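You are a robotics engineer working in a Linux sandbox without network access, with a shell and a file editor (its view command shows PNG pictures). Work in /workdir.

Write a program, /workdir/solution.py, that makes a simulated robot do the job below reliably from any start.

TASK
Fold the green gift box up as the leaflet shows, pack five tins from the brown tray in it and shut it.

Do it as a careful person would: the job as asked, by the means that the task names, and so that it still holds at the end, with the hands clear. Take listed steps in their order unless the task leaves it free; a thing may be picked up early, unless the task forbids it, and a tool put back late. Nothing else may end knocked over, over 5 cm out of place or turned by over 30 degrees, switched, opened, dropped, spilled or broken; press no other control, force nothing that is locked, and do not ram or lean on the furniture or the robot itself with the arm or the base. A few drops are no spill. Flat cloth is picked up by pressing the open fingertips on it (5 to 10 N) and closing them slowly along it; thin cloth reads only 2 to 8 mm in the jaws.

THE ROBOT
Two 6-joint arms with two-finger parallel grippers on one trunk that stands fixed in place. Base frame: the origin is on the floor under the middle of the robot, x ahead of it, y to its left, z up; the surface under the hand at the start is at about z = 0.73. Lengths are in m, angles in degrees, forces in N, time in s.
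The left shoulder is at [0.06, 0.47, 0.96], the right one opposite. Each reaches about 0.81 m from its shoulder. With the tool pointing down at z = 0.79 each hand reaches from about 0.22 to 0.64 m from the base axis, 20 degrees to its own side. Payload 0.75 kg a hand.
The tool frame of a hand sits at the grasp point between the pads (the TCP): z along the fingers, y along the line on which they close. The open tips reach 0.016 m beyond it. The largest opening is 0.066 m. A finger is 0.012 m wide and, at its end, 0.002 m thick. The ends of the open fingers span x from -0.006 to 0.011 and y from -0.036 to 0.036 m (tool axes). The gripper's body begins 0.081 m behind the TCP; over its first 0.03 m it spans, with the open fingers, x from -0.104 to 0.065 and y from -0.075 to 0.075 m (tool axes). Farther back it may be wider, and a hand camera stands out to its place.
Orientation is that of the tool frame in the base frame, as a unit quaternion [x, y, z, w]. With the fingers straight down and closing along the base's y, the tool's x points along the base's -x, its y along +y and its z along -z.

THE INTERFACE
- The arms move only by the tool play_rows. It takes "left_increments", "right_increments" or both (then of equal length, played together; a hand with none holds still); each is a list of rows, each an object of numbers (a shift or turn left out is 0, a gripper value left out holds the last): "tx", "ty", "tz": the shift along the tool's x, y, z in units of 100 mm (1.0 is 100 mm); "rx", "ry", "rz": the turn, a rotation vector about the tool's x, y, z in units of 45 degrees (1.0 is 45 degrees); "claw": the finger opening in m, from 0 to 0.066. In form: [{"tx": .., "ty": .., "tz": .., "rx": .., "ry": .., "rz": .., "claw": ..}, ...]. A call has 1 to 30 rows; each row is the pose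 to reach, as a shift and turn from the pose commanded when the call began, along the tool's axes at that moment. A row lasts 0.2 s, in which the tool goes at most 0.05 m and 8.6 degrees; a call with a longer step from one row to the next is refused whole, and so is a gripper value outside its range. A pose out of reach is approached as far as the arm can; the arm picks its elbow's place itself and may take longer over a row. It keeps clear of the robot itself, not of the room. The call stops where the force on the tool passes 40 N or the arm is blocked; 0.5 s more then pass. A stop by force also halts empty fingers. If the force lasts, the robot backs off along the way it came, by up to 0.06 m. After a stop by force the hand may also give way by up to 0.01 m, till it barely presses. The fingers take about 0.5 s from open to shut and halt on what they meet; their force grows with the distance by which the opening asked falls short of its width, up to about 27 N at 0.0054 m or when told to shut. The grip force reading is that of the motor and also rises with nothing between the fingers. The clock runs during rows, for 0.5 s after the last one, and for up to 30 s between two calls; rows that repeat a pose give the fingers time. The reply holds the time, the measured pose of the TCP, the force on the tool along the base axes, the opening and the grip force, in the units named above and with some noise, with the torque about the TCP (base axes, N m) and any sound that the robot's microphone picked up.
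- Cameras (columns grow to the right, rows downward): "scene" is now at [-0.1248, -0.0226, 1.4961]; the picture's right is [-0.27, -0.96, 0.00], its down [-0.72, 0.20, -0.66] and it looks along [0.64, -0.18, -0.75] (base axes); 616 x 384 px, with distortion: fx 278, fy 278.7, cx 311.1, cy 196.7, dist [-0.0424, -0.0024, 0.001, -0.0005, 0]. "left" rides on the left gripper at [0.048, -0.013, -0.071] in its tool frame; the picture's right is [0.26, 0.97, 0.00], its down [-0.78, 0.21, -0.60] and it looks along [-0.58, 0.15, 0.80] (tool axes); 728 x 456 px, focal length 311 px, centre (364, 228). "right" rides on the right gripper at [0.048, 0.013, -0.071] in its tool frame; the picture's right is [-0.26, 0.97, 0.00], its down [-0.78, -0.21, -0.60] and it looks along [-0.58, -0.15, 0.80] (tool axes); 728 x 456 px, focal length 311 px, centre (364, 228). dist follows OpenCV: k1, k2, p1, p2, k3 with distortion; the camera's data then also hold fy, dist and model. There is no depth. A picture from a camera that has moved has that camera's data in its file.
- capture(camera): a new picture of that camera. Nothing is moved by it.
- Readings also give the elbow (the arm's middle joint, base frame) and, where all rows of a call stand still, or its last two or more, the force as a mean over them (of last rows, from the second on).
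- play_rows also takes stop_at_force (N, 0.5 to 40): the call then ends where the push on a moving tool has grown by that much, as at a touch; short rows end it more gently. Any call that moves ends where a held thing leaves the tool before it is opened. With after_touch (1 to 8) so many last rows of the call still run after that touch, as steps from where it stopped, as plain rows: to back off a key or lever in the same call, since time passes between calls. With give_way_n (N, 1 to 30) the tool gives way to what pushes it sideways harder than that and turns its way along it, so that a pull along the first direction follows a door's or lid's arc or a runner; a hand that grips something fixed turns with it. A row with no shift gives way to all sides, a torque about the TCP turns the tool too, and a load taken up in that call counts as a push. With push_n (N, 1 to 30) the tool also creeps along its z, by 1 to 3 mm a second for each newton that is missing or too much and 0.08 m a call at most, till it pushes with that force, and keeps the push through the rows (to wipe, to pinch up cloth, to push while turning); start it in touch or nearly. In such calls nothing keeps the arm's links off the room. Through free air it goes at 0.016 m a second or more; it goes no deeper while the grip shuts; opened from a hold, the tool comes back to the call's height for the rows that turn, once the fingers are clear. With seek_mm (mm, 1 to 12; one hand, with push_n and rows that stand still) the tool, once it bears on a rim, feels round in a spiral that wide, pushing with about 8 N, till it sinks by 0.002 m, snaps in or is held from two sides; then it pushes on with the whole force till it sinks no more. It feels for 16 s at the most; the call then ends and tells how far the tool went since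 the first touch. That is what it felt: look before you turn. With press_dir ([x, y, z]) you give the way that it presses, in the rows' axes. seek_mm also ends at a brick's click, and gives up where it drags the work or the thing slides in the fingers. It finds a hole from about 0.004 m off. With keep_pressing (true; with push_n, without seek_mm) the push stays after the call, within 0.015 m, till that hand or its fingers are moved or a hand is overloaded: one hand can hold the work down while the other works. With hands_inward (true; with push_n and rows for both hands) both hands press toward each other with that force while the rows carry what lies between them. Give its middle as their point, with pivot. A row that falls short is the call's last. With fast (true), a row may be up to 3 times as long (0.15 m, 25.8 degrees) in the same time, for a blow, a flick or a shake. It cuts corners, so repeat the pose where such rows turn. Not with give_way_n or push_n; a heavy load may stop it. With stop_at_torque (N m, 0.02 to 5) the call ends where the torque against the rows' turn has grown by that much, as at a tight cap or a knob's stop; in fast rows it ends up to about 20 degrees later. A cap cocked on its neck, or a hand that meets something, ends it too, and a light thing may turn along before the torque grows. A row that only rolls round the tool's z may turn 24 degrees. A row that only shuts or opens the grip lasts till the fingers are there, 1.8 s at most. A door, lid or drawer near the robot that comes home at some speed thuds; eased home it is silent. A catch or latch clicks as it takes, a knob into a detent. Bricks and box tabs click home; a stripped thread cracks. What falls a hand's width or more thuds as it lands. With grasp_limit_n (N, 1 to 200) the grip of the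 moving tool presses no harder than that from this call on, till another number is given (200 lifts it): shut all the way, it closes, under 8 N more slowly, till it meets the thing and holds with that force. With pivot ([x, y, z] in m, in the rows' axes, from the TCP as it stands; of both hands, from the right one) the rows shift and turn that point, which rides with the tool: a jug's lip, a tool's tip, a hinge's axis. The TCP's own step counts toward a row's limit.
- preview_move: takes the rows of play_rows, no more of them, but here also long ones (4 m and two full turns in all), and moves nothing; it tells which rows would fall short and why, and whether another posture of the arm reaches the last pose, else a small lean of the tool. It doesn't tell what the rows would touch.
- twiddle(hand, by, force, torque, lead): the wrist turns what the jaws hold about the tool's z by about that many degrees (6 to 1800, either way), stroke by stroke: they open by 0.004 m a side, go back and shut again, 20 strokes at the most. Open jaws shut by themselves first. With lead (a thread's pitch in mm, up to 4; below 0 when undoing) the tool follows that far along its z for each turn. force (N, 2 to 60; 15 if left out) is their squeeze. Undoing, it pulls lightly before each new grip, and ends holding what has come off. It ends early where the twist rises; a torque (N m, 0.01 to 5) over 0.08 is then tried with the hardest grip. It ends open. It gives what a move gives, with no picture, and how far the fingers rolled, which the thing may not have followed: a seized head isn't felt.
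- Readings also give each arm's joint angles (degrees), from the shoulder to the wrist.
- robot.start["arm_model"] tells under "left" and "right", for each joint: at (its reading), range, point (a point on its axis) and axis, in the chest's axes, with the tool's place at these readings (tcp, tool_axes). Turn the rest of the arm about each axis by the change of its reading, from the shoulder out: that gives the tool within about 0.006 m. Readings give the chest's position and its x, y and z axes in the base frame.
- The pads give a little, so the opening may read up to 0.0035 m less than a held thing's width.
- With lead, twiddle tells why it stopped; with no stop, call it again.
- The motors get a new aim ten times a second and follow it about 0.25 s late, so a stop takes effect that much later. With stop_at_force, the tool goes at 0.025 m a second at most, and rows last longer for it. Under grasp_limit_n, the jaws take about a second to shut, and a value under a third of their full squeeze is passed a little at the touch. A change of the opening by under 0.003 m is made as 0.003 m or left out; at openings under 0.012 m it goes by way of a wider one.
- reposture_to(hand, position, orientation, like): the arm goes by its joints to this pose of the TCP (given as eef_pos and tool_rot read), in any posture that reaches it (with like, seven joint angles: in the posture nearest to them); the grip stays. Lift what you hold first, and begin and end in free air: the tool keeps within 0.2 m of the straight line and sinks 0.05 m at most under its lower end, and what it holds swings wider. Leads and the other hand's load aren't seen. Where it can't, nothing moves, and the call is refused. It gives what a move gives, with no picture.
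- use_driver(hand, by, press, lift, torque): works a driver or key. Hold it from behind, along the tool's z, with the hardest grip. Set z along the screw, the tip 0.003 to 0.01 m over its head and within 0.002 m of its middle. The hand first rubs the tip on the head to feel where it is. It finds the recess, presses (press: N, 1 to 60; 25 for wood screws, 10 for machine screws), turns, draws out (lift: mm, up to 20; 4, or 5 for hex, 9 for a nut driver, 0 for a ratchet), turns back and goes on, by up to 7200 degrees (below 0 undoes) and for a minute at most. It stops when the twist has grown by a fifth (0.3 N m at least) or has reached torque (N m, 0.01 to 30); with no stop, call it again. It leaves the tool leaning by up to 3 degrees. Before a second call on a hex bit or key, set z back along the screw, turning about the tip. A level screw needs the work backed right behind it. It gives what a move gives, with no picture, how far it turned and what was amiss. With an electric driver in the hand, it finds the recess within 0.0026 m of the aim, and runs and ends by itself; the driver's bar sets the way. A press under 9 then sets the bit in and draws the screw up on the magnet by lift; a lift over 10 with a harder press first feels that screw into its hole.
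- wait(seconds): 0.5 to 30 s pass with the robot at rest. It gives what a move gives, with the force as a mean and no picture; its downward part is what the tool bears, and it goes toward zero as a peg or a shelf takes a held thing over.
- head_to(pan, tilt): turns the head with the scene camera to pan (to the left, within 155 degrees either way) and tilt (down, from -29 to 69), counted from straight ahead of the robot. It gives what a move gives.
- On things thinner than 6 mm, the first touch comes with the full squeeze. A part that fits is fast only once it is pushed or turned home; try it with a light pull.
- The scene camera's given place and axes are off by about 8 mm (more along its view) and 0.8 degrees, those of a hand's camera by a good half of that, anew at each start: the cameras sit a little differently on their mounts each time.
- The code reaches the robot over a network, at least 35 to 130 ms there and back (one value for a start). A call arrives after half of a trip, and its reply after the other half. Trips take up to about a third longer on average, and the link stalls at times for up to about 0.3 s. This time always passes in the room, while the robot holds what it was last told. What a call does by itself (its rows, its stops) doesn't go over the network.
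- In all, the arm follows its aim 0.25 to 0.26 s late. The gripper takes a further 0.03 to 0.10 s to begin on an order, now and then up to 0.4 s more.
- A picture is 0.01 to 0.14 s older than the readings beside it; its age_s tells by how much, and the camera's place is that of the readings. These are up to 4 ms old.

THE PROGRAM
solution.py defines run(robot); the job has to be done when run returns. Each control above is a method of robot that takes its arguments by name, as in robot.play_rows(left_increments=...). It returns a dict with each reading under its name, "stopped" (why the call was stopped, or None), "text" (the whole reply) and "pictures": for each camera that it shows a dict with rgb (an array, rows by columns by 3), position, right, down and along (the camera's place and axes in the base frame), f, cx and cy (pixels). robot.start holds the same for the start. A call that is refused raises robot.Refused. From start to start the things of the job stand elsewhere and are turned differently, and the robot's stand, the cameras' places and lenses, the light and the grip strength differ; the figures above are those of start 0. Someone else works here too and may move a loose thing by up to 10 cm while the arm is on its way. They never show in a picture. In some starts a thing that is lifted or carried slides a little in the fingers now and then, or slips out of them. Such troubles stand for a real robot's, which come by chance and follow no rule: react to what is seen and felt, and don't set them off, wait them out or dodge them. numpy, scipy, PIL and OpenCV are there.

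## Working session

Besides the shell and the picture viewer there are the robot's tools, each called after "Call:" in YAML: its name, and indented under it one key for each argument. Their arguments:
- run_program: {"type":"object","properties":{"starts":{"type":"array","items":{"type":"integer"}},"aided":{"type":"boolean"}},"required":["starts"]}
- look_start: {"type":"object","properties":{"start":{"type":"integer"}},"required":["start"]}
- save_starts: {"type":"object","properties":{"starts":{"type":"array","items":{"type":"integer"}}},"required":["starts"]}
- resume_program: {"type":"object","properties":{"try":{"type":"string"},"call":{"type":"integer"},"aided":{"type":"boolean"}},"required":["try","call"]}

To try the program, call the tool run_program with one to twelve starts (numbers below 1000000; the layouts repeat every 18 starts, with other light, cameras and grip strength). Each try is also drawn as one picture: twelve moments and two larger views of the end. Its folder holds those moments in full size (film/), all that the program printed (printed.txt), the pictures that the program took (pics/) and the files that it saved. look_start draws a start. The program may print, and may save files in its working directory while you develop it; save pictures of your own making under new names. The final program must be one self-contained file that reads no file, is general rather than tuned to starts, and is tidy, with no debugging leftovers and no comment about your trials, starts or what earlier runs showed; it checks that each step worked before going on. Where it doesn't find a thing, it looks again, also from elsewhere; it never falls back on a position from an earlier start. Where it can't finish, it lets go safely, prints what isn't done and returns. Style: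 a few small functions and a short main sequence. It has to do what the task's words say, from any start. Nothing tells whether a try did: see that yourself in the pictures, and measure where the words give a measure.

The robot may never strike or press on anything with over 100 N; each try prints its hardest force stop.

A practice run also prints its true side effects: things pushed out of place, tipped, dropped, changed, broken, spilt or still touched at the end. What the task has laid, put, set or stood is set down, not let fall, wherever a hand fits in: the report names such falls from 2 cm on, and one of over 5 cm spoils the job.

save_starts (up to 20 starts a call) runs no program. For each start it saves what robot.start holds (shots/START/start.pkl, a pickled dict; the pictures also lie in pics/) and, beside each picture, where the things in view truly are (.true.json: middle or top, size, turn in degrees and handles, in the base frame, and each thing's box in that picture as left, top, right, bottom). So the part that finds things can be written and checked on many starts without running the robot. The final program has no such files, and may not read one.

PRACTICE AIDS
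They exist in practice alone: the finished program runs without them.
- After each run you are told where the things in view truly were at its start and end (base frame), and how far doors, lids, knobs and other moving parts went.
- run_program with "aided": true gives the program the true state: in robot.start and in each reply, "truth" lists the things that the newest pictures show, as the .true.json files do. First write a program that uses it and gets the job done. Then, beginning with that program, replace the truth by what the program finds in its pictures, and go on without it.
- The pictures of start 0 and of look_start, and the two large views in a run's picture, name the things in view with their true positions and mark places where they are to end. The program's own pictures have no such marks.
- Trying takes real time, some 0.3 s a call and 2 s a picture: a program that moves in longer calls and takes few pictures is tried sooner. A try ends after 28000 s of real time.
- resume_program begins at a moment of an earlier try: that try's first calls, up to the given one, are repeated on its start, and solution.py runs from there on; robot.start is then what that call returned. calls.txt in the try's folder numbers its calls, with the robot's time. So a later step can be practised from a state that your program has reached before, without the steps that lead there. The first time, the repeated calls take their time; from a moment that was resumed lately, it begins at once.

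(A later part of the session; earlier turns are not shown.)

View /workdir/tmp/a.jpg

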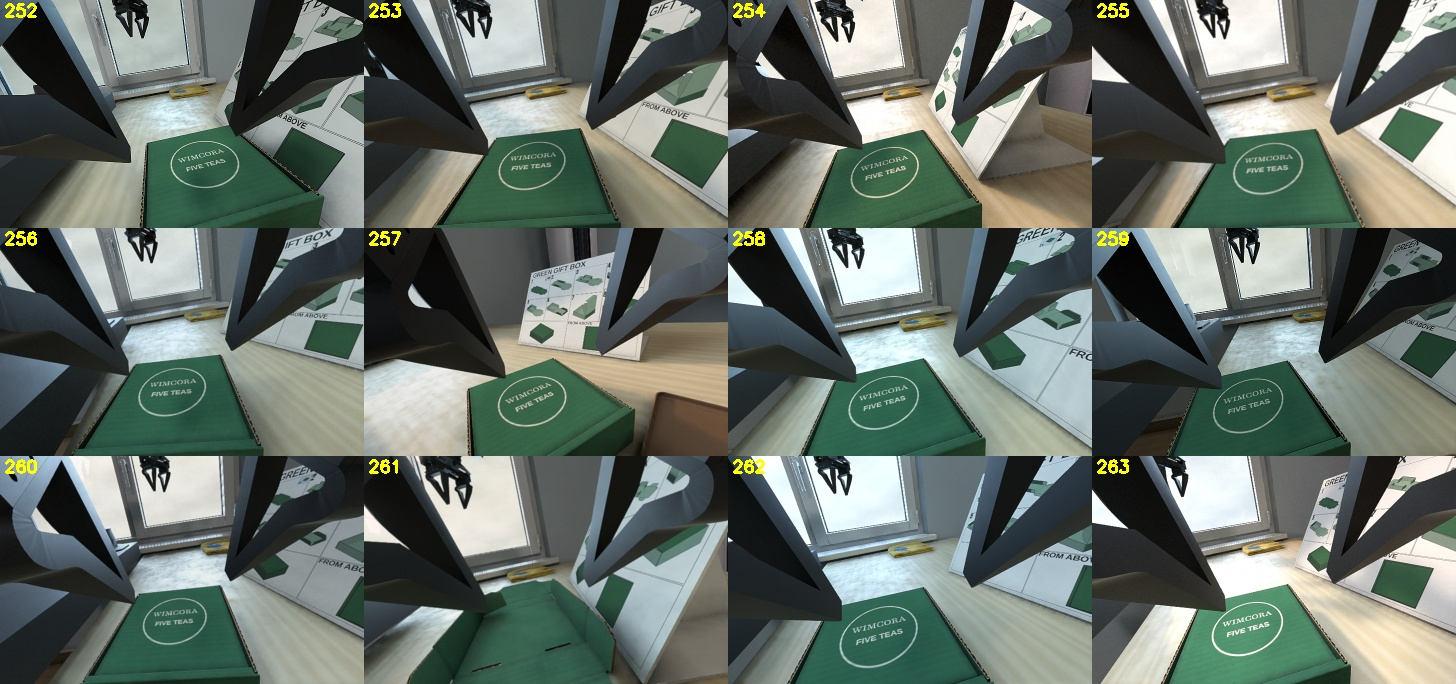

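View /workdir/runs/078_start261/film.png

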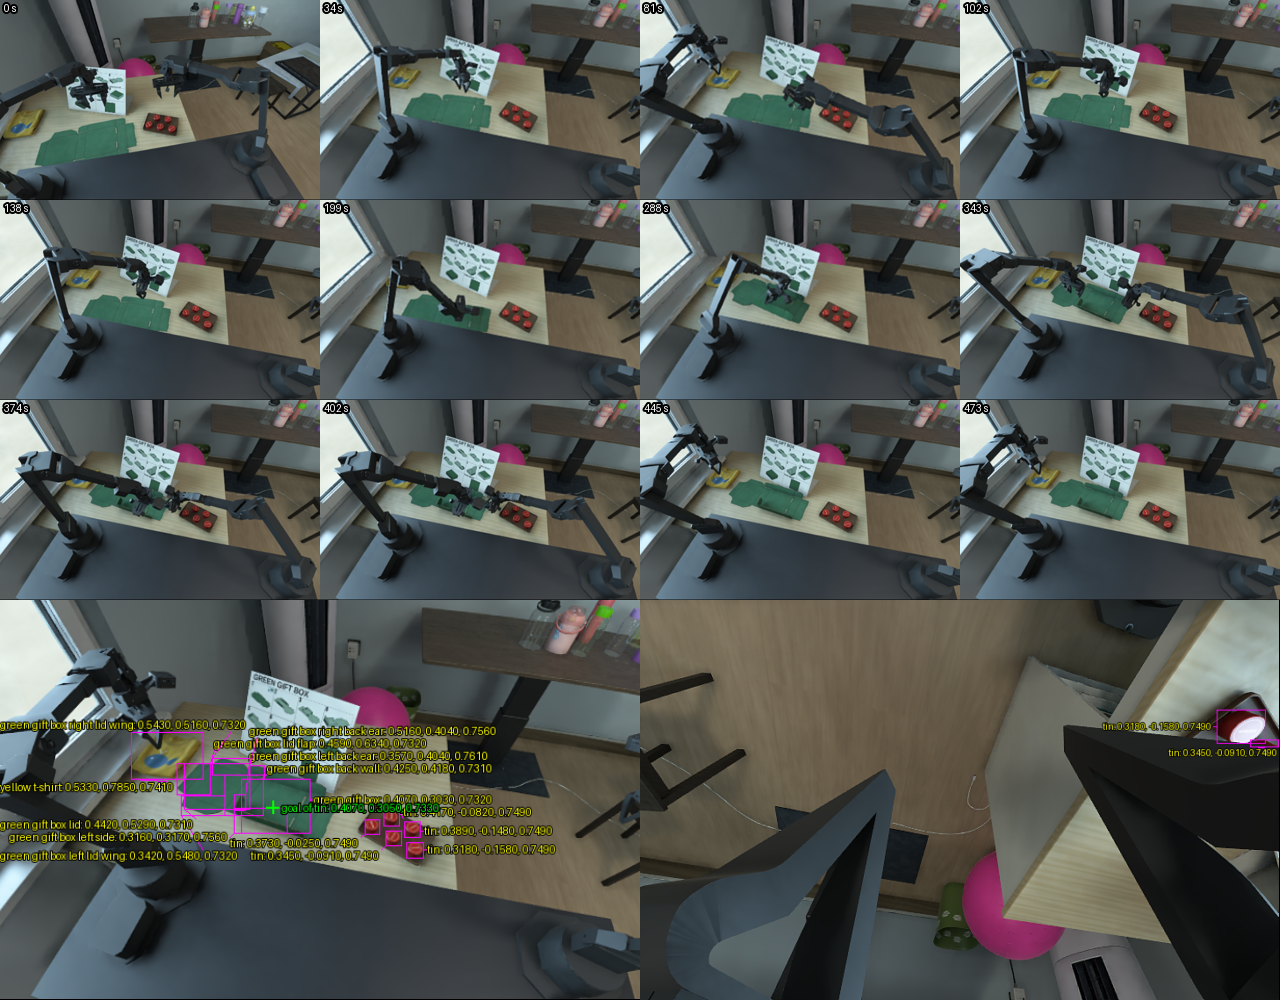

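```bash
cd /workdir && cat src/a_core.py src/b_vision.py
```

```text
"""Folds a mailer box, packs five tins into it and shuts it.

Lengths are in mm and angles in degrees; joint angles alone are in radians. Poses are 4x4 matrices.
A hand's pose is that of the point midway between the ends of its fingers.
"""
from contextlib import suppress
from itertools import product

import cv2
import numpy as np
from scipy.ndimage import map_coordinates
from scipy.optimize import minimize
from scipy.spatial.transform import Rotation

TABLE = 730.0
DEG = np.pi / 180


class Failed(Exception):
    """A step of the job could not be done."""


class Slipped(Failed):
    """A move ended because something left the fingers."""


def attempt():
    """For a step whose outcome is looked at afterwards."""
    return suppress(Failed)


# ---------------------------------------------------------------- geometry

def shift(x=0.0, y=0.0, z=0.0):
    pose = np.eye(4)
    pose[:3, 3] = x, y, z
    return pose


def turn(x=0.0, y=0.0, z=0.0):
    pose = np.eye(4)
    pose[:3, :3] = cv2.Rodrigues(np.array([x, y, z]) * DEG)[0]
    return pose


def nudge(six):
    return shift(*six[:3]) @ turn(*six[3:])


inv = np.linalg.inv
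norm = np.linalg.norm


def apply(pose, points):
    moved = np.asarray(points, float) @ np.swapaxes(pose[..., :3, :3], -1, -2)
    return moved + (pose[:3, 3] if pose.ndim == 2 else pose[..., None, :3, 3])


def between(a, b):
    """Shift and rotation vector that lead from pose a to pose b, in the outer axes."""
    return np.r_[b[:3, 3] - a[:3, 3], Rotation.from_matrix(b[:3, :3] @ a[:3, :3].T).as_rotvec() / DEG]


def blend(a, b, share):
    step = between(a, b) * share
    pose = turn(*step[3:]) @ a
    pose[:3, 3] = a[:3, 3] + step[:3]
    return pose


def steps(a, b, mm, degrees):
    step = between(a, b)
    return max(1, int(np.ceil(max(norm(step[:3]) / mm, norm(step[3:]) / degrees))))


# ---------------------------------------------------------------- the arms

LINKS = [(0, 0, 0), (59.55, 0, 300), (0, 0, 200), (0, 0, 100), (0, 0, 105), (0, 0, 95)]
AXES = [2, 1, 1, 2, 1, 2]
MASSES = np.array([0, 1.0, 0.32, 0.41, 0.12, 0.75])
LIMITS = np.array([[-175, -104, 2, -175, -105, -175], [175, 70, 178, 175, 126, 175]]) * DEG
STIFFNESS = np.array([43, 265, 227, 50, 50, 10])
FINGER_ENDS = shift(3, 0, 16)
# Spread of an arm's errors: joint zeros, sag per load, link lengths, its stand, its camera's mount.
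ARM_SPREAD = np.r_[np.array([1, 0.7, 0.7, 2.5, 2, 3]) * DEG, np.array([0.01, 0.04, 0.08, 0.3, 0.2, 1]) * DEG,
                   1.5, 1.5, 10, 10, 4, 0.5, 0.5, 1, 5, 5, 8, 0.5, 0.5, 0.5]
# Outline of the plate that carries the arms; it hides a strip of the table from the head.
PLATE = np.vstack([np.linspace((193, -450, 845), (193, 700, 845), 12), (110, 700, 845), (110, -450, 845)])


def chain(q, stretch=(0, 0)):
    """Hand pose, joint places and joint axes, counted from the shoulder."""
    axes, places, rot, at = [], [], np.eye(3), np.zeros(3)
    for angle, axis, link, extra in zip(q, AXES, LINKS, (0, *stretch, 0, 0, 0)):
        c, s = np.cos(angle), np.sin(angle)
        axes.append(rot[:, axis])
        places.append(at)
        rot = rot @ ([[c, -s, 0], [s, c, 0], [0, 0, 1]] if axis == 2 else [[c, 0, s], [0, 1, 0], [-s, 0, c]])
        at = at + rot @ link + rot[:, 2] * extra
    pose = shift(*at)
    pose[:3, :3] = rot
    return pose @ FINGER_ENDS, np.array(places), np.array(axes)


def jacobian(q):
    pose, places, axes = chain(q)
    return np.vstack([np.cross(axes, pose[:3, 3] - places).T, axes.T / DEG])


def weight_torques(q):
    _, places, axes = chain(q)
    middles = (places + np.vstack([places[1:], places[5]])) / 2
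    levers = np.cumsum((middles * MASSES[:, None])[::-1], 0)[::-1] - places * np.cumsum(MASSES[::-1])[::-1, None]
    return 9.81e-3 * (levers[:, 0] * axes[:, 1] - levers[:, 1] * axes[:, 0])


class Arm:
    """One arm, with a model of its errors and of how its soft joints trail their aims."""

    def __init__(self, name, reading):
        self.name = name
        self.side = 1 if name == "left" else -1
        self.shoulder = shift(60, 470 * self.side, 960)
        self.errors = np.zeros(len(ARM_SPREAD))
        self.read(reading)
        self.goal = self.q
        self.aim = self.nominal(self.q)
        self.claw = self.width
        self.way = np.zeros(6)
        self.astray = False
        self.mount = shift(44.8, -12.8 * self.side, -86.7) @ turn(z=165.1 * self.side) @ turn(y=36.64) @ turn(z=-90)
        # Lag of each joint, in degrees, per term of lag_terms; refined by a Kalman filter as the arm moves.
        self.lag = np.array([[0, 0, 0.18, 0], [0, -0.06, 0.1, 0.11], [0, 0.03, 0.15, 0.11],
                             [0, 0, 0.25, 0], [0, 0, 0.23, 0], [0, 0, 0.22, 0]])
        self.lag_spread = np.array([np.diag(s) ** 2 for s in (
            [0.1, 0, 0.05, 0], [0.2, 0.06, 0.1, 0.03], [0.2, 0.1, 0.1, 0.04],
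            [0.3, 1, 0.06, 0.1], [0.3, 1, 0.06, 0.1], [0.3, 1, 0.06, 0])])

    def read(self, reading):
        """Takes the joints from the reading, refined by the more finely given tool pose."""
        flip = -self.side
        q = np.delete(reading[self.name + "_joint angles"], 2) * DEG * [flip, 1, 1, flip, 1, flip]
        tool = shift(*np.multiply(reading[self.name + "_eef_pos"], 1000))
        tool[:3, :3] = Rotation.from_quat(reading[self.name + "_tool_rot"]).as_matrix()
        miss = between(self.nominal(q), tool @ FINGER_ENDS)
        self.q = q + np.linalg.lstsq(np.vstack([jacobian(q), np.eye(6) * 2 / DEG]), np.r_[miss, np.zeros(6)])[0]
        self.width = reading[self.name + "_width"] * 1000
        self.squeeze = reading[self.name + "_finger_force"]
        self.force = np.array(reading[self.name + "_contact_force"])

    def holds(self):
        return self.width > 0.8

    def nominal(self, q):
        return self.shoulder @ chain(q)[0]

    def stand(self, errors=None):
        return self.shoulder @ nudge((self.errors if errors is None else errors)[14:20])

    def pose(self, q=None, errors=None):
        """Where the hand truly is."""
        q = self.q if q is None else q
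        e = self.errors if errors is None else errors
        return self.stand(e) @ chain(q + e[:6] + e[6:12] * weight_torques(q), e[12:14])[0]

    def bias(self):
        """How far off the robot's own reckoning puts the hand, by which it keeps clear of itself."""
        q = self.solve_nominal(shift(330, 250 * self.side, TABLE) @ turn(y=180), None)
        return apply(self.nominal(q), (0, 0, -110)) - apply(self.pose(q), (0, 0, -110))

    def camera_mount(self, errors=None):
        e = self.errors if errors is None else errors
        return shift(*e[20:23]) @ self.mount @ turn(*e[23:])

    def solve(self, pose, near=None):
        """Joints that put the hand at the pose, with the wrist bent as it is at near; None where there are none."""
        q = self.solve_nominal(pose, near)
        wanted = pose
        for _ in range(4):
            true = self.solve_nominal(wanted, q)
            q = true - self.errors[:6] - self.errors[6:12] * weight_torques(q)
            wanted = pose @ inv(self.pose(q)) @ self.nominal(true)
        inside = np.all((q > LIMITS[0] + 2 * DEG) & (q < LIMITS[1] - 2 * DEG))
        return q if inside and norm(between(self.pose(q), pose)) < 1 else None

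    def solve_nominal(self, pose, near):
        return min(self.postures(pose)[0], key=lambda q: abs(q[3] - (0 if near is None else near[3])))

    def postures(self, poses):
        """The joints of a faultless arm for the poses, for both ways of bending the wrist, and the reach to spare."""
        local = inv(self.shoulder) @ poses @ inv(FINGER_ENDS)
        x, y, z = np.moveaxis(local[..., :3, 3] - 200 * local[..., :3, 2], -1, 0)
        upper, crook = np.hypot(59.55, 300), np.arctan2(59.55, 300)
        far = np.sqrt(x * x + y * y + z * z)
        span = far.clip(50, 600)
        waist = np.arctan2(y, x)
        shoulder = np.arctan2(np.hypot(x, y), z) - np.arccos((upper**2 + span**2 - 300**2) / (2 * upper * span)) - crook
        elbow = np.arccos((span**2 - upper**2 - 300**2) / (600 * upper)) + crook
        rot = np.moveaxis(local, (-2, -1), (0, 1))
        out, across = np.cos(waist) * rot[0] + np.sin(waist) * rot[1], np.cos(waist) * rot[1] - np.sin(waist) * rot[0]
        c, s = np.cos(shoulder + elbow), np.sin(shoulder + elbow)
        down, along = c * out - s * rot[2], s * out + c * rot[2]
        wrists = [(np.arctan2(way * across[2], way * down[2]), way * np.arccos(along[2].clip(-1, 1)),
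                   np.arctan2(way * along[1], -way * along[0])) for way in (1, -1)]
        return np.array([np.stack([waist, shoulder, elbow, *wrist], -1) for wrist in wrists]), 600 - far

    def joint_path(self, a, b):
        count = max(steps(self.pose(a), self.pose(b), 35, 7), int(abs(a - b).max() / DEG / 7))
        return np.linspace(a, b, count + 1)[1:]

    @staticmethod
    def lag_terms(q, way, relief=0.0):
        load = weight_torques(q)
        return np.stack([np.ones(6), load, way, way * abs(load + relief)], 1)

    def aims(self, path, force):
        """The poses to command so that the joints come to follow the path while the hand exerts the force."""
        aims = []
        for q in path:
            self.way = np.clip(self.way + (q - self.goal) / (0.05 * DEG), -1, 1)
            relief = -force @ jacobian(q)[:3] / 1000
            way = self.way * np.where(self.way * relief > 1, 0.3, 1)
            lag = (self.lag * self.lag_terms(q, way, relief)).sum(1) * DEG
            aims.append(self.nominal(q + lag - relief / STIFFNESS))
            self.goal = q
        return aims

    def wanting(self):
        """The force that would take the hand from where it is to its goal."""
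        levers = jacobian(self.q)[:3]
        return np.linalg.solve(levers / STIFFNESS @ levers.T / 1000 + 0.5 * np.eye(3), levers @ (self.goal - self.q))

    def learn(self, before):
        """Learns the lag from the joints that have just moved freely."""
        lags = (self.solve_nominal(self.aim, self.q) - self.q) / DEG
        for j, terms in enumerate(self.lag_terms(self.q, self.way)):
            if (self.q[j] - before[j]) * self.way[j] > 0.15 * DEG and abs(lags[j]) < 4:
                self.lag_spread[j][0, 0] += 0.05**2
                gain = self.lag_spread[j] @ terms / (terms @ self.lag_spread[j] @ terms + 0.2**2)
                self.lag[j] += gain * (lags[j] - self.lag[j] @ terms)
                self.lag_spread[j] -= np.outer(gain, terms @ self.lag_spread[j])


class Rig:
    """The robot: both arms and the cameras."""

    def __init__(self, robot):
        self.robot = robot
        self.left, self.right = self.arms = Arm("left", robot.start), Arm("right", robot.start)
        self.head_errors = np.zeros(6)
        self.aside = self.box = self.room = None
        self.clicks = 0

    def other(self, arm):
        return self.arms[arm is self.left]

    def play(self, arm, path, claws=None, free=True, press=0.0, push=(0, 0), **options):
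        """Leads the arm along a path of joint angles, one a row, pressing down and pushing sideways (newtons)."""
        rows, last, claw = [], arm.aim, arm.claw
        for aim, wanted in zip(arm.aims(path, np.array([*push[:2], -press])), claws or [claw] * len(path)):
            claw = claw if abs(wanted - claw) < 3 and 0.1 < wanted < 65.9 else wanted
            count = steps(last, aim, 44, 8.3)
            rows += [(blend(last, aim, (i + 1) / count), claw) for i in range(count)]
            last = aim
        before = arm.q
        for first in range(0, len(rows), 30):
            part = rows[first:first + 30]
            moves = [between(np.eye(4), FINGER_ENDS @ inv(arm.aim) @ aim @ inv(FINGER_ENDS)) for aim, _ in part]
            increments = [dict(zip(("tx", "ty", "tz", "rx", "ry", "rz"), np.r_[move[:3] / 100, move[3:] / 45].tolist()))
                          for move in moves]
            for row, (_, claw) in zip(increments, part):
                if claw != arm.claw:
                    row["claw"], arm.claw = min(float(claw) / 1000, 0.066), claw
            self.reply = self.robot.play_rows(**{arm.name + "_increments": increments}, **options)
            arm.aim = part[-1][0]
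            self.check(arm)
        if free and not press and not arm.astray:
            arm.learn(before)

    def read(self):
        for arm in self.arms:
            arm.read(self.reply)
        self.clicks += sum(line.count("click") for line in self.reply["text"].splitlines() if line.startswith("heard"))

    def check(self, arm):
        """Takes in the reply to a move of that arm. A stop leaves both arms aiming at where they are."""
        self.read()
        why = self.reply["stopped"]
        if why:
            for each in self.arms:
                each.goal, each.aim = each.q, each.nominal(each.q)
            arm.claw = arm.width
            raise (Slipped if "left the tool" in why else Failed)(f"the {arm.name} arm: {why}")
        if "out of reach" in self.reply["text"]:
            arm.aim = arm.nominal(arm.q + arm.solve_nominal(arm.aim, arm.q) - arm.goal)
            arm.goal, arm.astray = arm.q, True
            raise Failed(f"the {arm.name} arm fell short")

    def move(self, arm, *poses, claw=None, pace=8, free=True, **options):
        """Moves the hand straight from pose to pose, pace mm a row. A pose may be a pair with an opening."""
        path, claws, q, last = [], [], arm.goal, arm.pose(arm.goal)
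        opening = arm.claw if claw is None else claw
        for pose in poses:
            pose, wanted = pose if isinstance(pose, tuple) else (pose, opening)
            count = steps(last, pose, pace, min(pace * 0.75, 6))
            for share in np.arange(1, count + 1) / count:
                q, before = arm.solve(blend(last, pose, share), q), q
                if q is None:
                    raise Failed(f"the {arm.name} hand cannot reach {pose[:3, 3].round()}")
                rows = 1 + int(abs(q - before).max() / DEG / 10)
                path.extend(np.linspace(before, q, rows + 1)[1:])
                claws += [opening + (wanted - opening) * share] * rows
            last, opening = pose, wanted
        self.play(arm, path, claws, free, **options)

    def swing(self, arm, goal, claw=None):
        """Turns the joints straight to the goal.

        Rows cannot lead the wrist past its straight posture, nor an arm whose aim is not known exactly.
        """
        path = list(arm.joint_path(arm.q, goal))
        if arm.astray or min(abs(q[4]) for q in path) < 12 * DEG:
            tool, flip = arm.nominal(goal) @ inv(FINGER_ENDS), -arm.side
            with suppress(self.robot.Refused):
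                self.reply = self.robot.reposture_to(
                    hand=arm.name, position=(tool[:3, 3] / 1000).tolist(),
                    orientation=Rotation.from_matrix(tool[:3, :3]).as_quat().tolist(),
                    like=np.insert(goal * [flip, 1, 1, flip, 1, flip] / DEG, 2, 0).tolist())
                arm.goal, arm.aim, arm.astray, path = goal, arm.nominal(goal), False, []
                self.check(arm)
        self.play(arm, path + [goal], [arm.claw if claw is None else claw] * (len(path) + 1))

    def settle(self, arm, pose, within=1.3, tries=3):
        """Corrects the hand until it rests at the pose."""
        for _ in range(tries):
            if norm(between(arm.pose(), pose)[:3]) < within:
                return
            arm.goal = arm.q
            self.play(arm, [arm.solve(pose, arm.q)] * 2)

    def wait(self, seconds):
        if seconds:
            self.reply = self.robot.wait(seconds=float(seconds))
            self.read()

    def look(self, arm=None):
        """A picture from that arm's camera, or else from the head's."""
        name = arm.name if arm else "scene"
        view = View(self.robot.capture(camera=name)["pictures"][name])
        view.pose = arm.pose() @ arm.camera_mount() if arm else view.pose @ nudge(self.head_errors)
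        if not arm:
            view.hide(PLATE - self.left.bias())
        return view


# ---------------------------------------------------------------- pictures

class View:
    """A picture with its camera."""

    def __init__(self, picture):
        self.rgb = cv2.GaussianBlur(np.asarray(picture["rgb"], np.float32), (0, 0), 0.8)
        self.pose = shift(*np.multiply(picture["position"], 1000))
        self.pose[:3, :3] = Rotation.from_matrix(np.c_[picture["right"], picture["down"], picture["along"]]).as_matrix()
        self.focal = np.array([picture["f"], picture.get("fy", picture["f"])])
        self.centre = np.array([picture["cx"], picture["cy"]]) - 0.5
        self.dist = np.array(picture.get("dist", np.zeros(5)), float)
        r, g, b = self.rgb.transpose(2, 0, 1)
        over_red, over_blue = (g - r) / (g + r + 12), (g - b) / (g + b + 12)
        self.green = np.min([over_red / 0.13 - 0.3, over_blue / 0.04 + 0.3, g / 20 - 1], 0).clip(0, 1)
        self.red = np.clip((r - 1.5 * g + 0.5 * b - 22) / 16, 0, 1)
        # For or against card at each pixel; a dark hand or a red tin may hide it.
        unhidden = np.clip((r - 70) / 30, 0, 1) * (1 - cv2.dilate(self.red, None, iterations=2))
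        self.vote = self.green - (1 - self.green) * unhidden
        self.card = self.vote[::2, ::2].copy()

    def project(self, points, pose=None):
        local = apply(inv(self.pose if pose is None else pose), points)
        flat = np.clip(local[..., :2] / np.maximum(local[..., 2:], 1), -1.5, 1.5)
        square = (flat**2).sum(-1, keepdims=True)
        k1, k2, p1, p2, k3 = self.dist
        radial = 1 + square * (k1 + square * (k2 + square * k3)) + 2 * (flat @ [p2, p1])[..., None]
        return (flat * radial + square * [p2, p1]) * self.focal + self.centre

    def hide(self, outline):
        """Leaves out what lies within the outline."""
        for image in (self.rgb, self.green, self.vote):
            cv2.fillPoly(image, [self.project(outline).round().astype(np.int32)], 0)
        self.card = self.vote[::2, ::2].copy()

    def sample(self, image, pixels):
        return map_coordinates(image, [pixels[..., 1], pixels[..., 0]], order=1, cval=np.nan)

    def from_above(self, image, xs, ys, z):
        """The image as a map of the level plane at height z; rows go with x and columns with y."""
        pixels = self.project(np.stack(np.meshgrid(xs, ys, [z], indexing="ij"), -1)[:, :, 0]).astype(np.float32)
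        return cv2.remap(image.astype(np.float32), pixels[..., 0], pixels[..., 1], cv2.INTER_LINEAR)

    def find_edges(self, points, along, reach, pose=None, dark=False):
        """Looks across the given edges for the border of the green card, or of a dark finger.

        The card lies to the right of the way along. Gives which were found, their pixels and their normals.
        """
        pixels = self.project(points, pose)
        normals = (self.project(points + along * 0.1, pose) - pixels)[:, ::-1] * [-1, 1]
        normals /= norm(normals, axis=1, keepdims=True) + 1e-12
        offsets = np.arange(-reach - 3, reach + 3.1, 0.5)
        lines = pixels[:, None] + normals[:, None] * offsets[:, None]
        r, g, green = (self.sample(image, lines) for image in (self.rgb[..., 0], self.rgb[..., 1], self.green))
        if dark:
            rise, fits = np.gradient(g, axis=1), g[:, 10:] > 1.3 * g[:, :-10]
        else:
            rise = np.gradient(r - g, axis=1)
            fits = (green[:, :-10] > 0.6) & (green[:, 10:] < 0.35) & (r[:, 10:] > 1.2 * r[:, :-10])
            fits &= ~(self.sample(self.red, lines) > 0.5).any(1, keepdims=True)
        rise = np.nan_to_num(rise).clip(0)
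        score = rise[:, 5:-5] * fits * np.exp(-0.5 * (offsets[5:-5] / reach) ** 2)
        weights = rise**2 * (abs(offsets - offsets[5:-5][score.argmax(1), None]) < 2.6) + 1e-12
        offset = weights @ offsets / weights.sum(1) + 0.2
        return score.max(1) > 0.5, pixels + normals * offset[:, None], normals


def fit(model, guess, spread, reaches, start=None):
    """Adjusts parameters until the model's edges lie on those in the pictures.

    model(parameters) lists (view, camera pose, edge points, edge directions, dark).
    Gives the parameters and, for each entry of that list, which points were found close by.
    """
    guess, spread = np.asarray(guess, float), np.asarray(spread, float)
    x = np.zeros(len(guess)) if start is None else (start - guess) / spread

    def misses(x):
        return [((view.project(points, pose) - pixels) * normals).sum(1)
                for (view, pose, points, _, _), (_, pixels, normals) in zip(model(guess + x * spread), found)]

    for reach in reaches:
        found = [view.find_edges(points, along() if callable(along) else along, reach, pose, dark)
                 for view, pose, points, along, dark in model(guess + x * spread)]
        seen = np.concatenate([each[0] for each in found])
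        miss = np.concatenate(misses(x))[seen]
        slopes = np.array([(np.concatenate(misses(x + 1e-3 * e))[seen] - miss) / 1e-3 for e in np.eye(len(x))])
        step = np.zeros(len(x))
        for scale in reach * np.array([1, 0.5, 0.3, 0.2, 0.2, 0.2]):
            weighted = slopes / (1 + ((miss + step @ slopes) / scale) ** 2) / max(1, reach / 4) ** 2
            step = -np.linalg.solve(weighted @ slopes.T + np.eye(len(x)), weighted @ miss + x)
        x = x + step
    return guess + x * spread, [each[0] & (abs(miss) < 1.2) for each, miss in zip(found, misses(x))]


def edge_points(corners, gap=4.0, closed=True):
    """Points along the longer sides of a polygon, with the sides' directions."""
    corners = np.asarray(corners, float)
    points, along = [np.zeros((0, 3))], [np.zeros((0, 3))]
    for a, b in list(zip(corners, np.roll(corners, -1, 0)))[:None if closed else -1]:
        length = norm(b - a)
        if length > 9:
            points.append(a + np.linspace(2.5, length - 2.5, int(length / gap))[:, None] * (b - a) / length)
            along.append(np.tile((b - a) / length, (len(points[-1]), 1)))
    return np.vstack(points), np.vstack(along)


def join(parts):
    return tuple(np.vstack(each) for each in zip(*parts))


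def mirrored(half):
    return half + [(-u, v) for u, v in half[::-1]]


# The flat blank, from the middle of its bottom: u across it, v towards the lid.
CARD = 3.0
OUTLINE = mirrored([(30, -196), (31, -199), (64, -199), (65, -196), (80.4, -196), (83.3, -148.5), (89, -148),
                    (124, -148), (134, -128), (134, -89), (136, -89), (136, 89), (134, 89), (134, 125), (124, 145),
                    (90, 145), (82.9, 146.3), (99.1, 154.8), (112.4, 171.9), (123.5, 193.2), (123.5, 290.8),
                    (82.8, 306.7), (82.3, 314), (76.8, 314), (65.2, 355.2)])
SLOTS = [[(u, -83), (u + 36, -83), (u + 36, -87.3), (u, -87.3)] for u in (30, -66)]
BLANK_EDGES = join(edge_points([(u, v, CARD) for u, v in polygon]) for polygon in (OUTLINE, *SLOTS))
FINGER = np.array([(-19.4, 36.9, -40), (-5, 32.85, 0), (5, 32.85, 0), (5, 35, 0), (11, 48.1, -30)])
FINGER_EDGES = join(edge_points(corners, 1.5, closed=False) for corners in (FINGER[::-1], FINGER * [1, -1, 1]))


def on_table(x, y, yaw):
    """The pose, or poses, of something that lies on the table."""
    c, s = np.cos(yaw * DEG), np.sin(yaw * DEG)
    cells = np.broadcast_arrays(c, -s, 0, x, s, c, 0, y, 0, 0, 1, TABLE, 0, 0, 0, 1)
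    return np.stack(cells, -1).reshape(*np.shape(yaw), 4, 4)


def search_blank(view):
    """Rough x, y and yaw of the flat blank, and the share of it that shows."""
    cell = 5.0
    xs, ys = np.arange(-250, 1050, cell), np.arange(-800, 1000, cell)
    chart = view.from_above(view.vote, xs, ys, TABLE + CARD)
    best = (0, None)
    for yaw in range(-180, 180, 3):
        corners = apply(turn(z=yaw), [(u, v, 0) for u, v in OUTLINE])[:, 1::-1] / cell + 80
        shape = cv2.fillPoly(np.zeros((161, 161), np.float32), [corners.round().astype(np.int32)], 1)
        scores = cv2.matchTemplate(chart, 2 * shape - cv2.dilate(shape, np.ones((9, 9))), cv2.TM_CCORR) / shape.sum()
        i, j = np.unravel_index(scores.argmax(), scores.shape)
        best = max(best, (scores[i, j], (xs[i + 80], ys[j + 80], yaw)), key=lambda each: each[0])
    return best[::-1]


def find_blank(rig):
    """Finds the blank with the head's camera; the first time, that camera's errors too."""
    view = rig.look()
    place, share = search_blank(view)
    if share < 0.5:
        raise Failed("the flat box is not to be seen")

    def model(x):
        return [(view, inv(on_table(*x[:3])) @ view.pose @ nudge(x[3:]), *BLANK_EDGES, False)]

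    spread = np.full(6, 0.001) if rig.head_errors.any() else (5, 5, 10, 0.6, 0.6, 0.6)
    x, _ = fit(model, np.r_[place, np.zeros(6)], (50, 50, 20, *spread), (10, 6, 4, 3, 3, 3))
    rig.head_errors += x[3:]
    return x[:3]


def calibrate(arm, shots, place):
    """Fits the arm's errors to its pictures of the blank and of its own open fingers."""
    fingers = View({**shots[0][2], "rgb": np.mean([view.rgb for _, view, _ in shots], 0)})

    def tips(x):
        return [(fingers, arm.camera_mount(np.r_[np.zeros(20), x]), *FINGER_EDGES, True)]

    def model(errors):
        mount = arm.camera_mount(errors)
        return tips(errors[20:]) + [(view, inv(on_table(*place)) @ arm.pose(q, errors) @ mount, *BLANK_EDGES, False)
                                    for q, view, _ in shots]

    mount, _ = fit(tips, np.zeros(6), ARM_SPREAD[20:], (70, 70, 50, 30, 20, 10, 5))
    arm.errors, found = fit(model, np.zeros(len(ARM_SPREAD)), ARM_SPREAD, (60, 50, 35, 20, 12, 6, 4, 3),
                            np.r_[np.zeros(20), mount])
    return [int(each.sum()) for each in found]
```

```bash
cd /workdir && cat src/c_box.py src/d_room.py
```

```text
# ---------------------------------------------------------------- the box

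def panels():
    """Each panel of the blank: its parent and its corners, anticlockwise; the first two lie on its crease."""
    table = {
        "bottom": (None, [(86.5, 91.5), (-86.5, 91.5), (-86.5, -91.5), (86.5, -91.5)]),
        "front": ("bottom", [(88, -91.5), (-88, -91.5), (-88, -141.5), (88, -141.5)]),
        "rim": ("front", [(83.5, -141.5), (-83.5, -141.5), (-83.5, -148.5), (83.5, -148.5)]),
        "lining": ("rim", [(83.3, -148.5), (-83.3, -148.5), (-80.4, -196), (80.4, -196)]),
        "back": ("bottom", [(-86.5, 91.5), (86.5, 91.5), (86.5, 141.5), (-86.5, 141.5)]),
        "lid": ("back", [(-82.3, 141.5), (82.3, 141.5), (82.3, 314), (-82.3, 314)]),
        "flap": ("lid", [(-76.8, 314), (76.8, 314), (65.2, 355.2), (-65.2, 355.2)])}
    for name, parent, corners in (
            ("side", "bottom", [(86.5, 89), (86.5, -89), (136, -89), (136, 89)]),
            ("front ear", "{} side", [(134, -88.2), (89, -88.2), (89, -148), (124, -148), (134, -128)]),
            ("back ear", "{} side", [(90, 88.2), (134, 88.2), (134, 125), (124, 145), (90, 145)]),
            ("wing", "lid", [(82.3, 306.9), (82.3, 146), (99.1, 154.8), (112.4, 171.9), (123.5, 193.2),
                             (123.5, 290.8)])):
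        table["far " + name] = parent.format("far"), corners
        table["near " + name] = parent.format("near"), [(-u, v) for u, v in corners[1::-1] + corners[:1:-1]]
    return {name: (parent, np.array([(u, v, CARD / 2) for u, v in corners]))
            for name, (parent, corners) in table.items()}


PANELS = panels()
SIDES = ["far side", "near side"]
EARS = ["near back ear", "near front ear", "far front ear", "far back ear"]
# The creases whose folds add up to a panel's slope, where there is more than its own.
CREASES = {"lining": ["front", "rim", "lining"], "lid": ["back", "lid"]}


def cut_edges(name):
    corners = PANELS[name][1]
    if name == "bottom":
        return join(edge_points([(u, v, CARD / 2) for u, v in slot], 2) for slot in SLOTS)
    return edge_points(np.roll(corners, -1, 0), 3, closed=False)


CUT_EDGES = {name: cut_edges(name) for name in PANELS}
RIMS = {name: np.vstack([np.linspace(a, b, 1 + int(norm(b - a) / 20), endpoint=False)
                         for a, b in zip(corners, np.roll(corners, -1, 0))]) for name, (_, corners) in PANELS.items()}
PLACE = ("x", "y", "yaw")


class Box:
    """Where the box lies and how far each of its creases is folded.

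    Creases that have been worked on since the last look are loose: they may be anywhere within a range.
    Those that the front wall's tabs hold are locked.
    """

    def __init__(self, place):
        self.state = {**dict(zip(PLACE, place)), **{name: 0.0 for name in PANELS}}
        self.loose = {}
        self.locked = set()
        self.misfit = 0.0

    def place(self):
        return np.array([self.state[name] for name in PLACE])

    def pose(self):
        return on_table(*self.place())

    def put(self, pose):
        self.state.update(x=pose[0, 3], y=pose[1, 3], yaw=np.arctan2(pose[1, 0], pose[0, 0]) / DEG)

    def slope(self, name):
        return sum(self.state[each] for each in CREASES.get(name, [name]))

    def standing(self):
        return [name for name in SIDES if self.state[name] > 55]

    def frame(self, name, changes=()):
        """What takes the panel's points from the flat blank to where they are on the box."""
        parent, (a, b, *_) = PANELS[name]
        if parent is None:
            return np.eye(4)
        angle = dict(changes).get(name, self.state[name])
        return self.frame(parent, changes) @ shift(*a) @ turn(*(b - a) / norm(b - a) * angle) @ shift(*-a)

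    def points(self, rising=None):
        """Points that outline the room the box takes while a panel rises. After the flap, that is the back wall."""
        rising = "back" if self.state["flap"] > 60 else rising
        folds = [{}, *({rising: angle} for angle in range(10, 60, 12) if rising)]
        return np.vstack([apply(frame, RIMS[name]) for fold in folds for name, frame in self.frames(fold).items()])

    def gap(self, points):
        return np.min([gap_to_block(points, frame, PANELS[name][1].min(0) - 1.5, PANELS[name][1].max(0) + 1.5)
                       for name, frame in self.frames().items()], 0)

    def frames(self, changes=()):
        """For each panel, what takes its points from the flat blank to where they are now."""
        state = {**self.state, **dict(changes)}
        frames = {"bottom": on_table(state["x"], state["y"], state["yaw"])}
        for name, (parent, (a, b, *_)) in list(PANELS.items())[1:]:
            frames[name] = frames[parent] @ shift(*a) @ turn(*(b - a) / norm(b - a) * state[name]) @ shift(*-a)
        return frames

    def edges(self, view, frames):
        """The rims of the panels' faces towards the camera, as an entry of a model to fit."""
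        eye = view.pose[:3, 3]
        facing = {name: np.tanh((apply(inv(frame), eye)[2] - CARD / 2) / 3) for name, frame in frames.items()}
        points = np.vstack([apply(frames[name], CUT_EDGES[name][0] + [0, 0, facing[name] * CARD / 2])
                            for name in PANELS])

        def directions():
            along = np.vstack([CUT_EDGES[name][1] @ frames[name][:3, :3].T * facing[name] for name in PANELS])
            for name, (_, corners) in PANELS.items():
                start, ends = apply(inv(frames[name]), eye), apply(inv(frames[name]), points)
                share = (CARD / 2 - start[2]) / (ends[:, 2] - start[2] + 1e-9)
                hits = start + share[:, None] * (ends - start)
                inside = np.cross(np.roll(corners, -1, 0) - corners, hits[:, None] - corners)[..., 2].min(1) > 0
                along[inside & (share > 0) & (share < 1)] = 0
            return along

        return view, view.pose, points, directions, False

    def edges_seen(self, view, frames):
        """How many points of the rims lie on borders of the card, and of the loose panels' edges on its flutes."""
        _, _, points, along, _ = self.edges(view, frames)
        count = view.find_edges(points, along(), 1.5)[0].sum()
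        for name in self.loose:
            shades = np.log(10 + view.sample(view.rgb[..., 0], view.project(apply(frames[name], CUT_EDGES[name][0]))))
            count += 2 * np.nansum((abs(np.diff(shades, 2)) / 0.3 - 0.3).clip(0, 1))
        return count

    def silhouette(self, view, frames):
        """The box as the view would show it, at half size."""
        pixels = view.project(np.vstack([apply(frames[name], RIMS[name]) for name in PANELS]))
        mask = np.zeros(view.card.shape, np.uint8)
        for rim in np.split(np.rint(pixels * 8).astype(np.int32), np.cumsum([len(rim) for rim in RIMS.values()])[:-1]):
            cv2.fillPoly(mask, [rim], 1, shift=4)
        return mask

    def mismatch(self, views):
        """By how many pixels, on the whole, the box's outline misses that in the views."""
        wrong, outline = 50, 10
        for view in views:
            mask = self.silhouette(view, self.frames())
            inner, outer, around = cv2.erode(mask, None), cv2.dilate(mask, None), cv2.dilate(mask, np.ones((13, 13)))
            bare = cv2.morphologyEx(view.card, cv2.MORPH_CLOSE, np.ones((7, 7))) < -0.5
            wrong += (inner & bare).sum() + ((around - outer) & (view.card > 0.5)).sum()
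            outline += ((outer - mask) & bare).sum()
        return 2 * wrong / outline

    def measure(self, views, slid):
        """Updates the state from pictures, where the box may have slid by about so much.

        Creases that are not loose are corrected only where there is a second view.
        """
        loose = self.loose

        def overlap(changes):
            frames = self.frames(changes)
            return sum(np.vdot(self.silhouette(view, frames).astype(np.float32), view.card)
                       * ((view.pose[2, 3] - TABLE) / 200) ** 2 for view in views)

        def support(changes):
            frames = self.frames(changes)
            return sum(self.edges_seen(view, frames) * 220 / (view.pose[2, 3] - TABLE) for view in views)

        def align(size):
            names = [*PLACE, *loose]
            start = np.array([self.state[name] for name in names])
            simplex = start + np.vstack([0 * start, np.diag([1, 1, 0.4] + [1.2] * len(loose))]) * size
            best = minimize(lambda x: -overlap(zip(names, x)), start, method="Nelder-Mead",
                            options={"initial_simplex": simplex, "xatol": abs(size) / 30, "fatol": np.inf})
            self.state.update(zip(names, best.x))

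        def scan(score, step):
            now = np.array([self.state[name] for name in loose])
            choices = product(*(np.arange(low, high + 1, step * len(loose)) for low, high in loose.values()))
            best = max(choices, key=lambda angles: score(dict(zip(loose, angles))) - norm(now - angles) / 20)
            self.state.update(zip(loose, best))

        def refine(spreads):
            def model(x):
                frames = self.frames(zip(spreads, x))
                return [self.edges(view, frames) for view in views]

            x, _ = fit(model, [self.state[name] for name in spreads], list(spreads.values()), (6, 4, 3))
            self.state.update(zip(spreads, x))

        self.state = {**self.state, **{name: np.clip(self.state[name], *loose[name]) for name in loose}}
        for size in (2 * slid, -2 * slid):
            align(size)
            scan(overlap, 4)
        align(6)
        refine(dict.fromkeys(PLACE, 1.5))
        scan(overlap if len(loose) > 1 else lambda changes: support(changes) + overlap(changes) / 40, 2)
        folded = [name for name in PANELS if self.state[name] and name not in self.locked and len(views) > 1]
        refine(dict.fromkeys([*PLACE, *loose, *folded], 1.5))
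        self.state.update({name: np.clip(self.state[name], *loose[name]) for name in loose})


# ---------------------------------------------------------------- the room

def gap_to_block(points, frame, low, high):
    local = apply(inv(frame), points)
    outside = np.maximum(low - local, local - high)
    return norm(outside.clip(0), axis=-1) + outside.max(-1).clip(None, 0)


def grid(*axes):
    return np.stack(np.meshgrid(*axes, indexing="ij"), -1).reshape(-1, len(axes))


def find_rim(view, mask, rim, guess, span):
    """The place on the table at which the mask holds just inside a rim and not outside it."""
    place, span, even = np.array(guess, float), np.array(span, float), np.linspace(-1, 1, 31)
    for inset in (20, 8):
        places = place + grid(even, even, even) * span
        inner, outer = (np.nan_to_num(view.sample(mask, view.project(apply(on_table(*places.T), rim(each))))).mean(1)
                        for each in (inset, -inset))
        order = np.argsort(outer - inner)[:20]
        place = places[order][abs(places[order, 2] - places[order[0], 2]) < 20].mean(0)
        span = np.array([30, 40, 15])
    if (inner - outer).max() < 0.3:
        raise Failed("the leaflet or the tray is not to be seen")
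    return on_table(*place)


def leaflet_rim(inset):
    corners = [(0, y * (210 - inset), z) for y, z in ((1, 200), (1, inset), (-1, inset), (-1, 200))]
    return apply(turn(y=27), edge_points(corners, 20, closed=False)[0])


def tray_rim(inset):
    corners = [(x * (67.5 - inset), y * (105 - inset), 14) for x, y in ((1, 1), (1, -1), (-1, -1), (-1, 1))]
    return edge_points(corners, 15)[0]


class Room:
    """What hands and box have to keep clear of: the robot's plate, the leaflet, the tray and other low things."""

    CELL = 4.0
    XS, YS = np.arange(100, 900, CELL), np.arange(-700, 900, CELL)

    def __init__(self, rig):
        view = rig.look()
        around = view.project(apply(rig.box.pose(), BLANK_EDGES[0] * [1.15, 1.08, 0]))
        wood = np.log(8 + np.array([view.sample(view.rgb[..., i], around) for i in range(3)]))
        wood = np.median(wood[:, wood[0] > np.nanmax(wood[0]) - 0.5], 1)
        r, g, b = (np.log(8 + view.rgb) - wood).transpose(2, 0, 1)
        white = np.clip((b - r) / 0.15, 0, 1) * (g > -0.6) * (1 - view.green)
        self.leaflet = find_rim(view, white, leaflet_rim, (620, 150, 0), (220, 400, 40)) @ turn(y=27)
        red = np.argwhere(view.from_above(r - g, self.XS[:140], self.YS, TABLE + 30) > 0.6)
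        if not len(red):
            raise Failed("the tins are not to be seen")
        middle = np.median(red, 0) * self.CELL + [self.XS[0], self.YS[0]]
        self.tray = find_rim(view, np.clip(-g / 0.7, 0, 1) * (r > g), tray_rim, (*middle, 0), (50, 50, 90))
        things = (view.from_above(r - b, self.XS, self.YS, TABLE + 20) > 0.5).astype(np.uint8)
        things = cv2.morphologyEx(things, cv2.MORPH_OPEN, np.ones((5, 5)))
        self.free = cv2.distanceTransform(1 - things, cv2.DIST_L2, 5) * self.CELL

    def gap(self, points, bias=0.0):
        cells = np.rint((points[..., :2] - [self.XS[0], self.YS[0]]) / self.CELL).astype(int)
        cells = cells.clip(0, np.array(self.free.shape) - 1)
        return np.min([np.maximum(self.free[cells[..., 0], cells[..., 1]] - 2, points[..., 2] - TABLE - 33),
                       gap_to_block(points + bias, np.eye(4), (-400, -700, 768), (181, 700, 845)),
                       gap_to_block(points, self.tray, (-50, -87, -50), (50, 87, 15)) - 18,
                       gap_to_block(points, self.leaflet, (0, -213, -50), (80, 213, 300))], 0)


# ---------------------------------------------------------------- planning

# Balls that fill a hand, the first its fingers: middle and radius.
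BALLS = np.array([(0, 0, -24, 11), (0, 0, -60, 20), (-6, -63, -109, 16), (-6, 63, -109, 16), (-6, -35, -112, 19),
                  (-6, 35, -112, 19), (-4, 0, -135, 34), (-50, 0, -128, 22), (-84, 0, -126, 28), (45, 0, -98, 22),
                  (0, 0, -175, 34)])
ROOMY = 10.0


def balls(arm, q, poses):
    """Middles and radii of the balls that fill hand and forearm."""
    out, up = 59.55 * np.cos(q[..., 1]) + 300 * np.sin(q[..., 1]), 300 * np.cos(q[..., 1]) - 59.55 * np.sin(q[..., 1])
    elbow = np.stack([out * np.cos(q[..., 0]), out * np.sin(q[..., 0]), up], -1)[..., None, :] + arm.shoulder[:3, 3]
    forearm = elbow + np.linspace(0, 1, 6)[:, None] * (apply(poses, [(0, 0, -216)]) - elbow)
    return np.concatenate([apply(poses, BALLS[:, :3]), forearm], -2), np.r_[BALLS[:, 3], np.full(6, 36)]


def filled(arm, path):
    """The same with the fingers, along a path of joint angles."""
    poses = np.array([arm.pose(q) for q in path])
    middles, radii = balls(arm, np.array(path), poses)
    fingers = apply(poses, [(0, side * (arm.width / 2 + up / 5), -up) for side in (1, -1) for up in (8, 45)])
    return np.concatenate([middles, fingers], 1), np.r_[radii, 8, 18, 8, 18]


def gap_to_other(rig, arm, points):
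    other = rig.other(arm)
    middles, radii = filled(other, [other.q])
    return (norm(points[..., None, :] - middles[0], axis=-1) - radii).min(-1)


def leeway(rig, arm, poses, alone=True):
    """How much room arm and hand have along each series of poses, for both ways of bending the wrist.

    Counts mm of clearance or reach and degrees to a joint's limit or to a straight wrist alike.
    Gives the first joint angles too.
    """
    q, slack = arm.postures(arm.shoulder @ inv(arm.stand()) @ poses)
    q = np.unwrap(q, axis=-2)
    middles, radii = balls(arm, q[0], poses)
    gap = np.minimum(rig.room.gap(middles, arm.bias()), middles[..., 2] - TABLE + ROOMY)
    gap[..., 0] = np.inf
    gap = gap if alone else np.minimum(gap, gap_to_other(rig, arm, middles) - 8)
    clear = np.minimum((gap - radii).min(-1), slack - 5)
    limit = (np.minimum(q - LIMITS[0], LIMITS[1] - q) * [1, 2.5, 2.5, 1, 1, 1]).min(-1) / DEG - 12
    bend = q[..., 4] * np.exp(1j * q[..., 3]) / DEG
    straight = abs(np.linspace(bend[..., :-1], bend[..., 1:], 7)).min((0, -1)) - 13
    return np.minimum(np.minimum(limit, clear).min(-1), straight), q[..., 0, :]


def room_for(rig, arm, ways, alone=True):
    return leeway(rig, arm, rig.box.pose() @ np.array(list(ways.values())), alone)[0].max()


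def choose(rig, arm, ways):
    """Of several ways, each a list of poses on the box, the first of the roomiest, and the joints that begin it."""
    room, first = leeway(rig, arm, rig.box.pose() @ np.array(list(ways.values())), alone=False)
    score = room.clip(None, 2 * ROOMY) + room.clip(None, ROOMY) * 3 - np.linspace(0, 8, len(ways))
    best = np.unravel_index((score - 2 * abs(first - arm.q).max(-1)).argmax(), score.shape)
    if room[best] < -6:
        raise Failed(f"the {arm.name} hand has no room")
    return list(ways)[best[1]], first[best]


def sparing(rig, arm, holds, ways):
    """Those of the arm's holds that leave the other hand room for one of its ways."""
    rooms, middles = [], []
    for each, series in ((arm, holds), (rig.other(arm), ways)):
        poses = rig.box.pose() @ np.array(list(series.values()))
        rooms.append(leeway(rig, each, poses)[0].max(0))
        places, radii = balls(each, each.postures(poses)[0][0], poses)
        middles.append(places)
    gaps = norm(middles[0][:, -1, None, None, :, None] - middles[1][:, :, None], axis=-1) - radii - radii[:, None]
    room = np.minimum(np.minimum(gaps.min((2, 3, 4)) - 8, rooms[1]).max(1), rooms[0])
    return {hold: holds[hold] for hold, each in zip(holds, room) if each >= min(room.max() - 2, ROOMY)}


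def best_place(rig, tasks, holds, rising):
    """The nearest place for the box at which each task, an arm and its ways, has room; None if it has already.

    A hand has to be able to slide the box there by one of the holds.
    """
    here, bias = rig.box.place(), rig.left.bias()
    outline = np.unique(apply(inv(rig.box.pose()), rig.box.points(rising)).round(), axis=0)

    def rooms_at(places, arm, ways):
        return leeway(rig, arm, on_table(*places.T)[:, None, None] @ np.array(list(ways.values())))[0]

    def room_at(places):
        return np.min([rooms_at(places, *task).max((0, 2)) for task in tasks], 0)

    def room_to(places):
        return np.max([np.minimum(rooms_at(here[None], arm, holds), rooms_at(places, arm, holds))
                       for arm in rig.arms], (0, 1, 3))

    def clear_at(places):
        return rig.room.gap(apply(on_table(*places.T), outline), bias).min(1)

    room = min(room_at(here[None])[0], clear_at(here[None])[0] + 2, here[0] - 290)
    if room > 0.4 * ROOMY:
        return None
    step = np.array([17, 37.5, 10 * bool(rig.box.standing())])
    places = [395, 200, 0 if rig.box.standing() else here[2]] + grid(range(-4, 5), range(-4, 5), range(-3, 4)) * step
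    for size in step / [[2], [4], [8], [16]]:
        places = np.unique(places, axis=0)
        clear = np.minimum(clear_at(places), clear_at((places + here) / 2) + 8) - 6
        places, clear = places[clear >= min(0, clear.max())], clear[clear >= min(0, clear.max())]
        rooms = np.min([room_at(places), 3 * room_to(places) + 12, clear + 3], 0)
        order = np.argsort(norm((places - here) * [1, 1, 3], axis=1) / 40 - rooms.clip(None, 1.8 * ROOMY))
        best = places[order[0]] if rooms[order[0]] > room + 3 else None
        places = (places[order[:8], None] + grid(*[(-1, 0, 1)] * 3) * size).reshape(-1, 3)
    return best


def path_clearance(rig, arm, path):
    """The least gap at each point of a path of joint angles, to room, table, box and the other arm."""
    middles, radii = filled(arm, path)
    gaps = (rig.room.gap(middles, arm.bias()), rig.box.gap(middles), middles[..., 2] - TABLE,
            gap_to_other(rig, arm, middles))
    return (np.min(gaps, 0) - radii).min(1)


def travel(rig, arm, pose, near=None, claw=None):
    """Takes the hand through free air to the pose, by way of higher places if something is in the way."""
    goal = arm.solve(pose, near)
    if goal is None:
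        raise Failed(f"the {arm.name} hand cannot reach {pose[:3, 3].round()}")
    enough = min(25, path_clearance(rig, arm, [arm.q, goal]).min() - 2)
    best = (-np.inf, None)
    for lift, aside in ((0, 0), (8, 0), (18, 0), (15, 20), (32, 0), (30, 45), (15, -20)):
        change = np.array([aside * arm.side, -lift, 0, 0, 0, 0]) * DEG
        stops = [arm.q, arm.q + change, goal + change, goal] if lift else [arm.q, goal]
        path = np.vstack([arm.joint_path(a, b) for a, b in zip(stops, stops[1:])])
        best = max(best, (path_clearance(rig, arm, path).min(), stops), key=lambda each: each[0])
        if best[0] >= enough:
            break
    for stop in best[1][1:]:
        rig.swing(arm, stop, claw)


def parked(arm):
    return hand(330, 560 * arm.side, 1020, -30 * arm.side)


def is_parked(arm):
    return steps(arm.pose(), parked(arm), 40, 15) == 1


def park(rig, arm):
    if not is_parked(arm):
        travel(rig, arm, parked(arm), claw=66)
```

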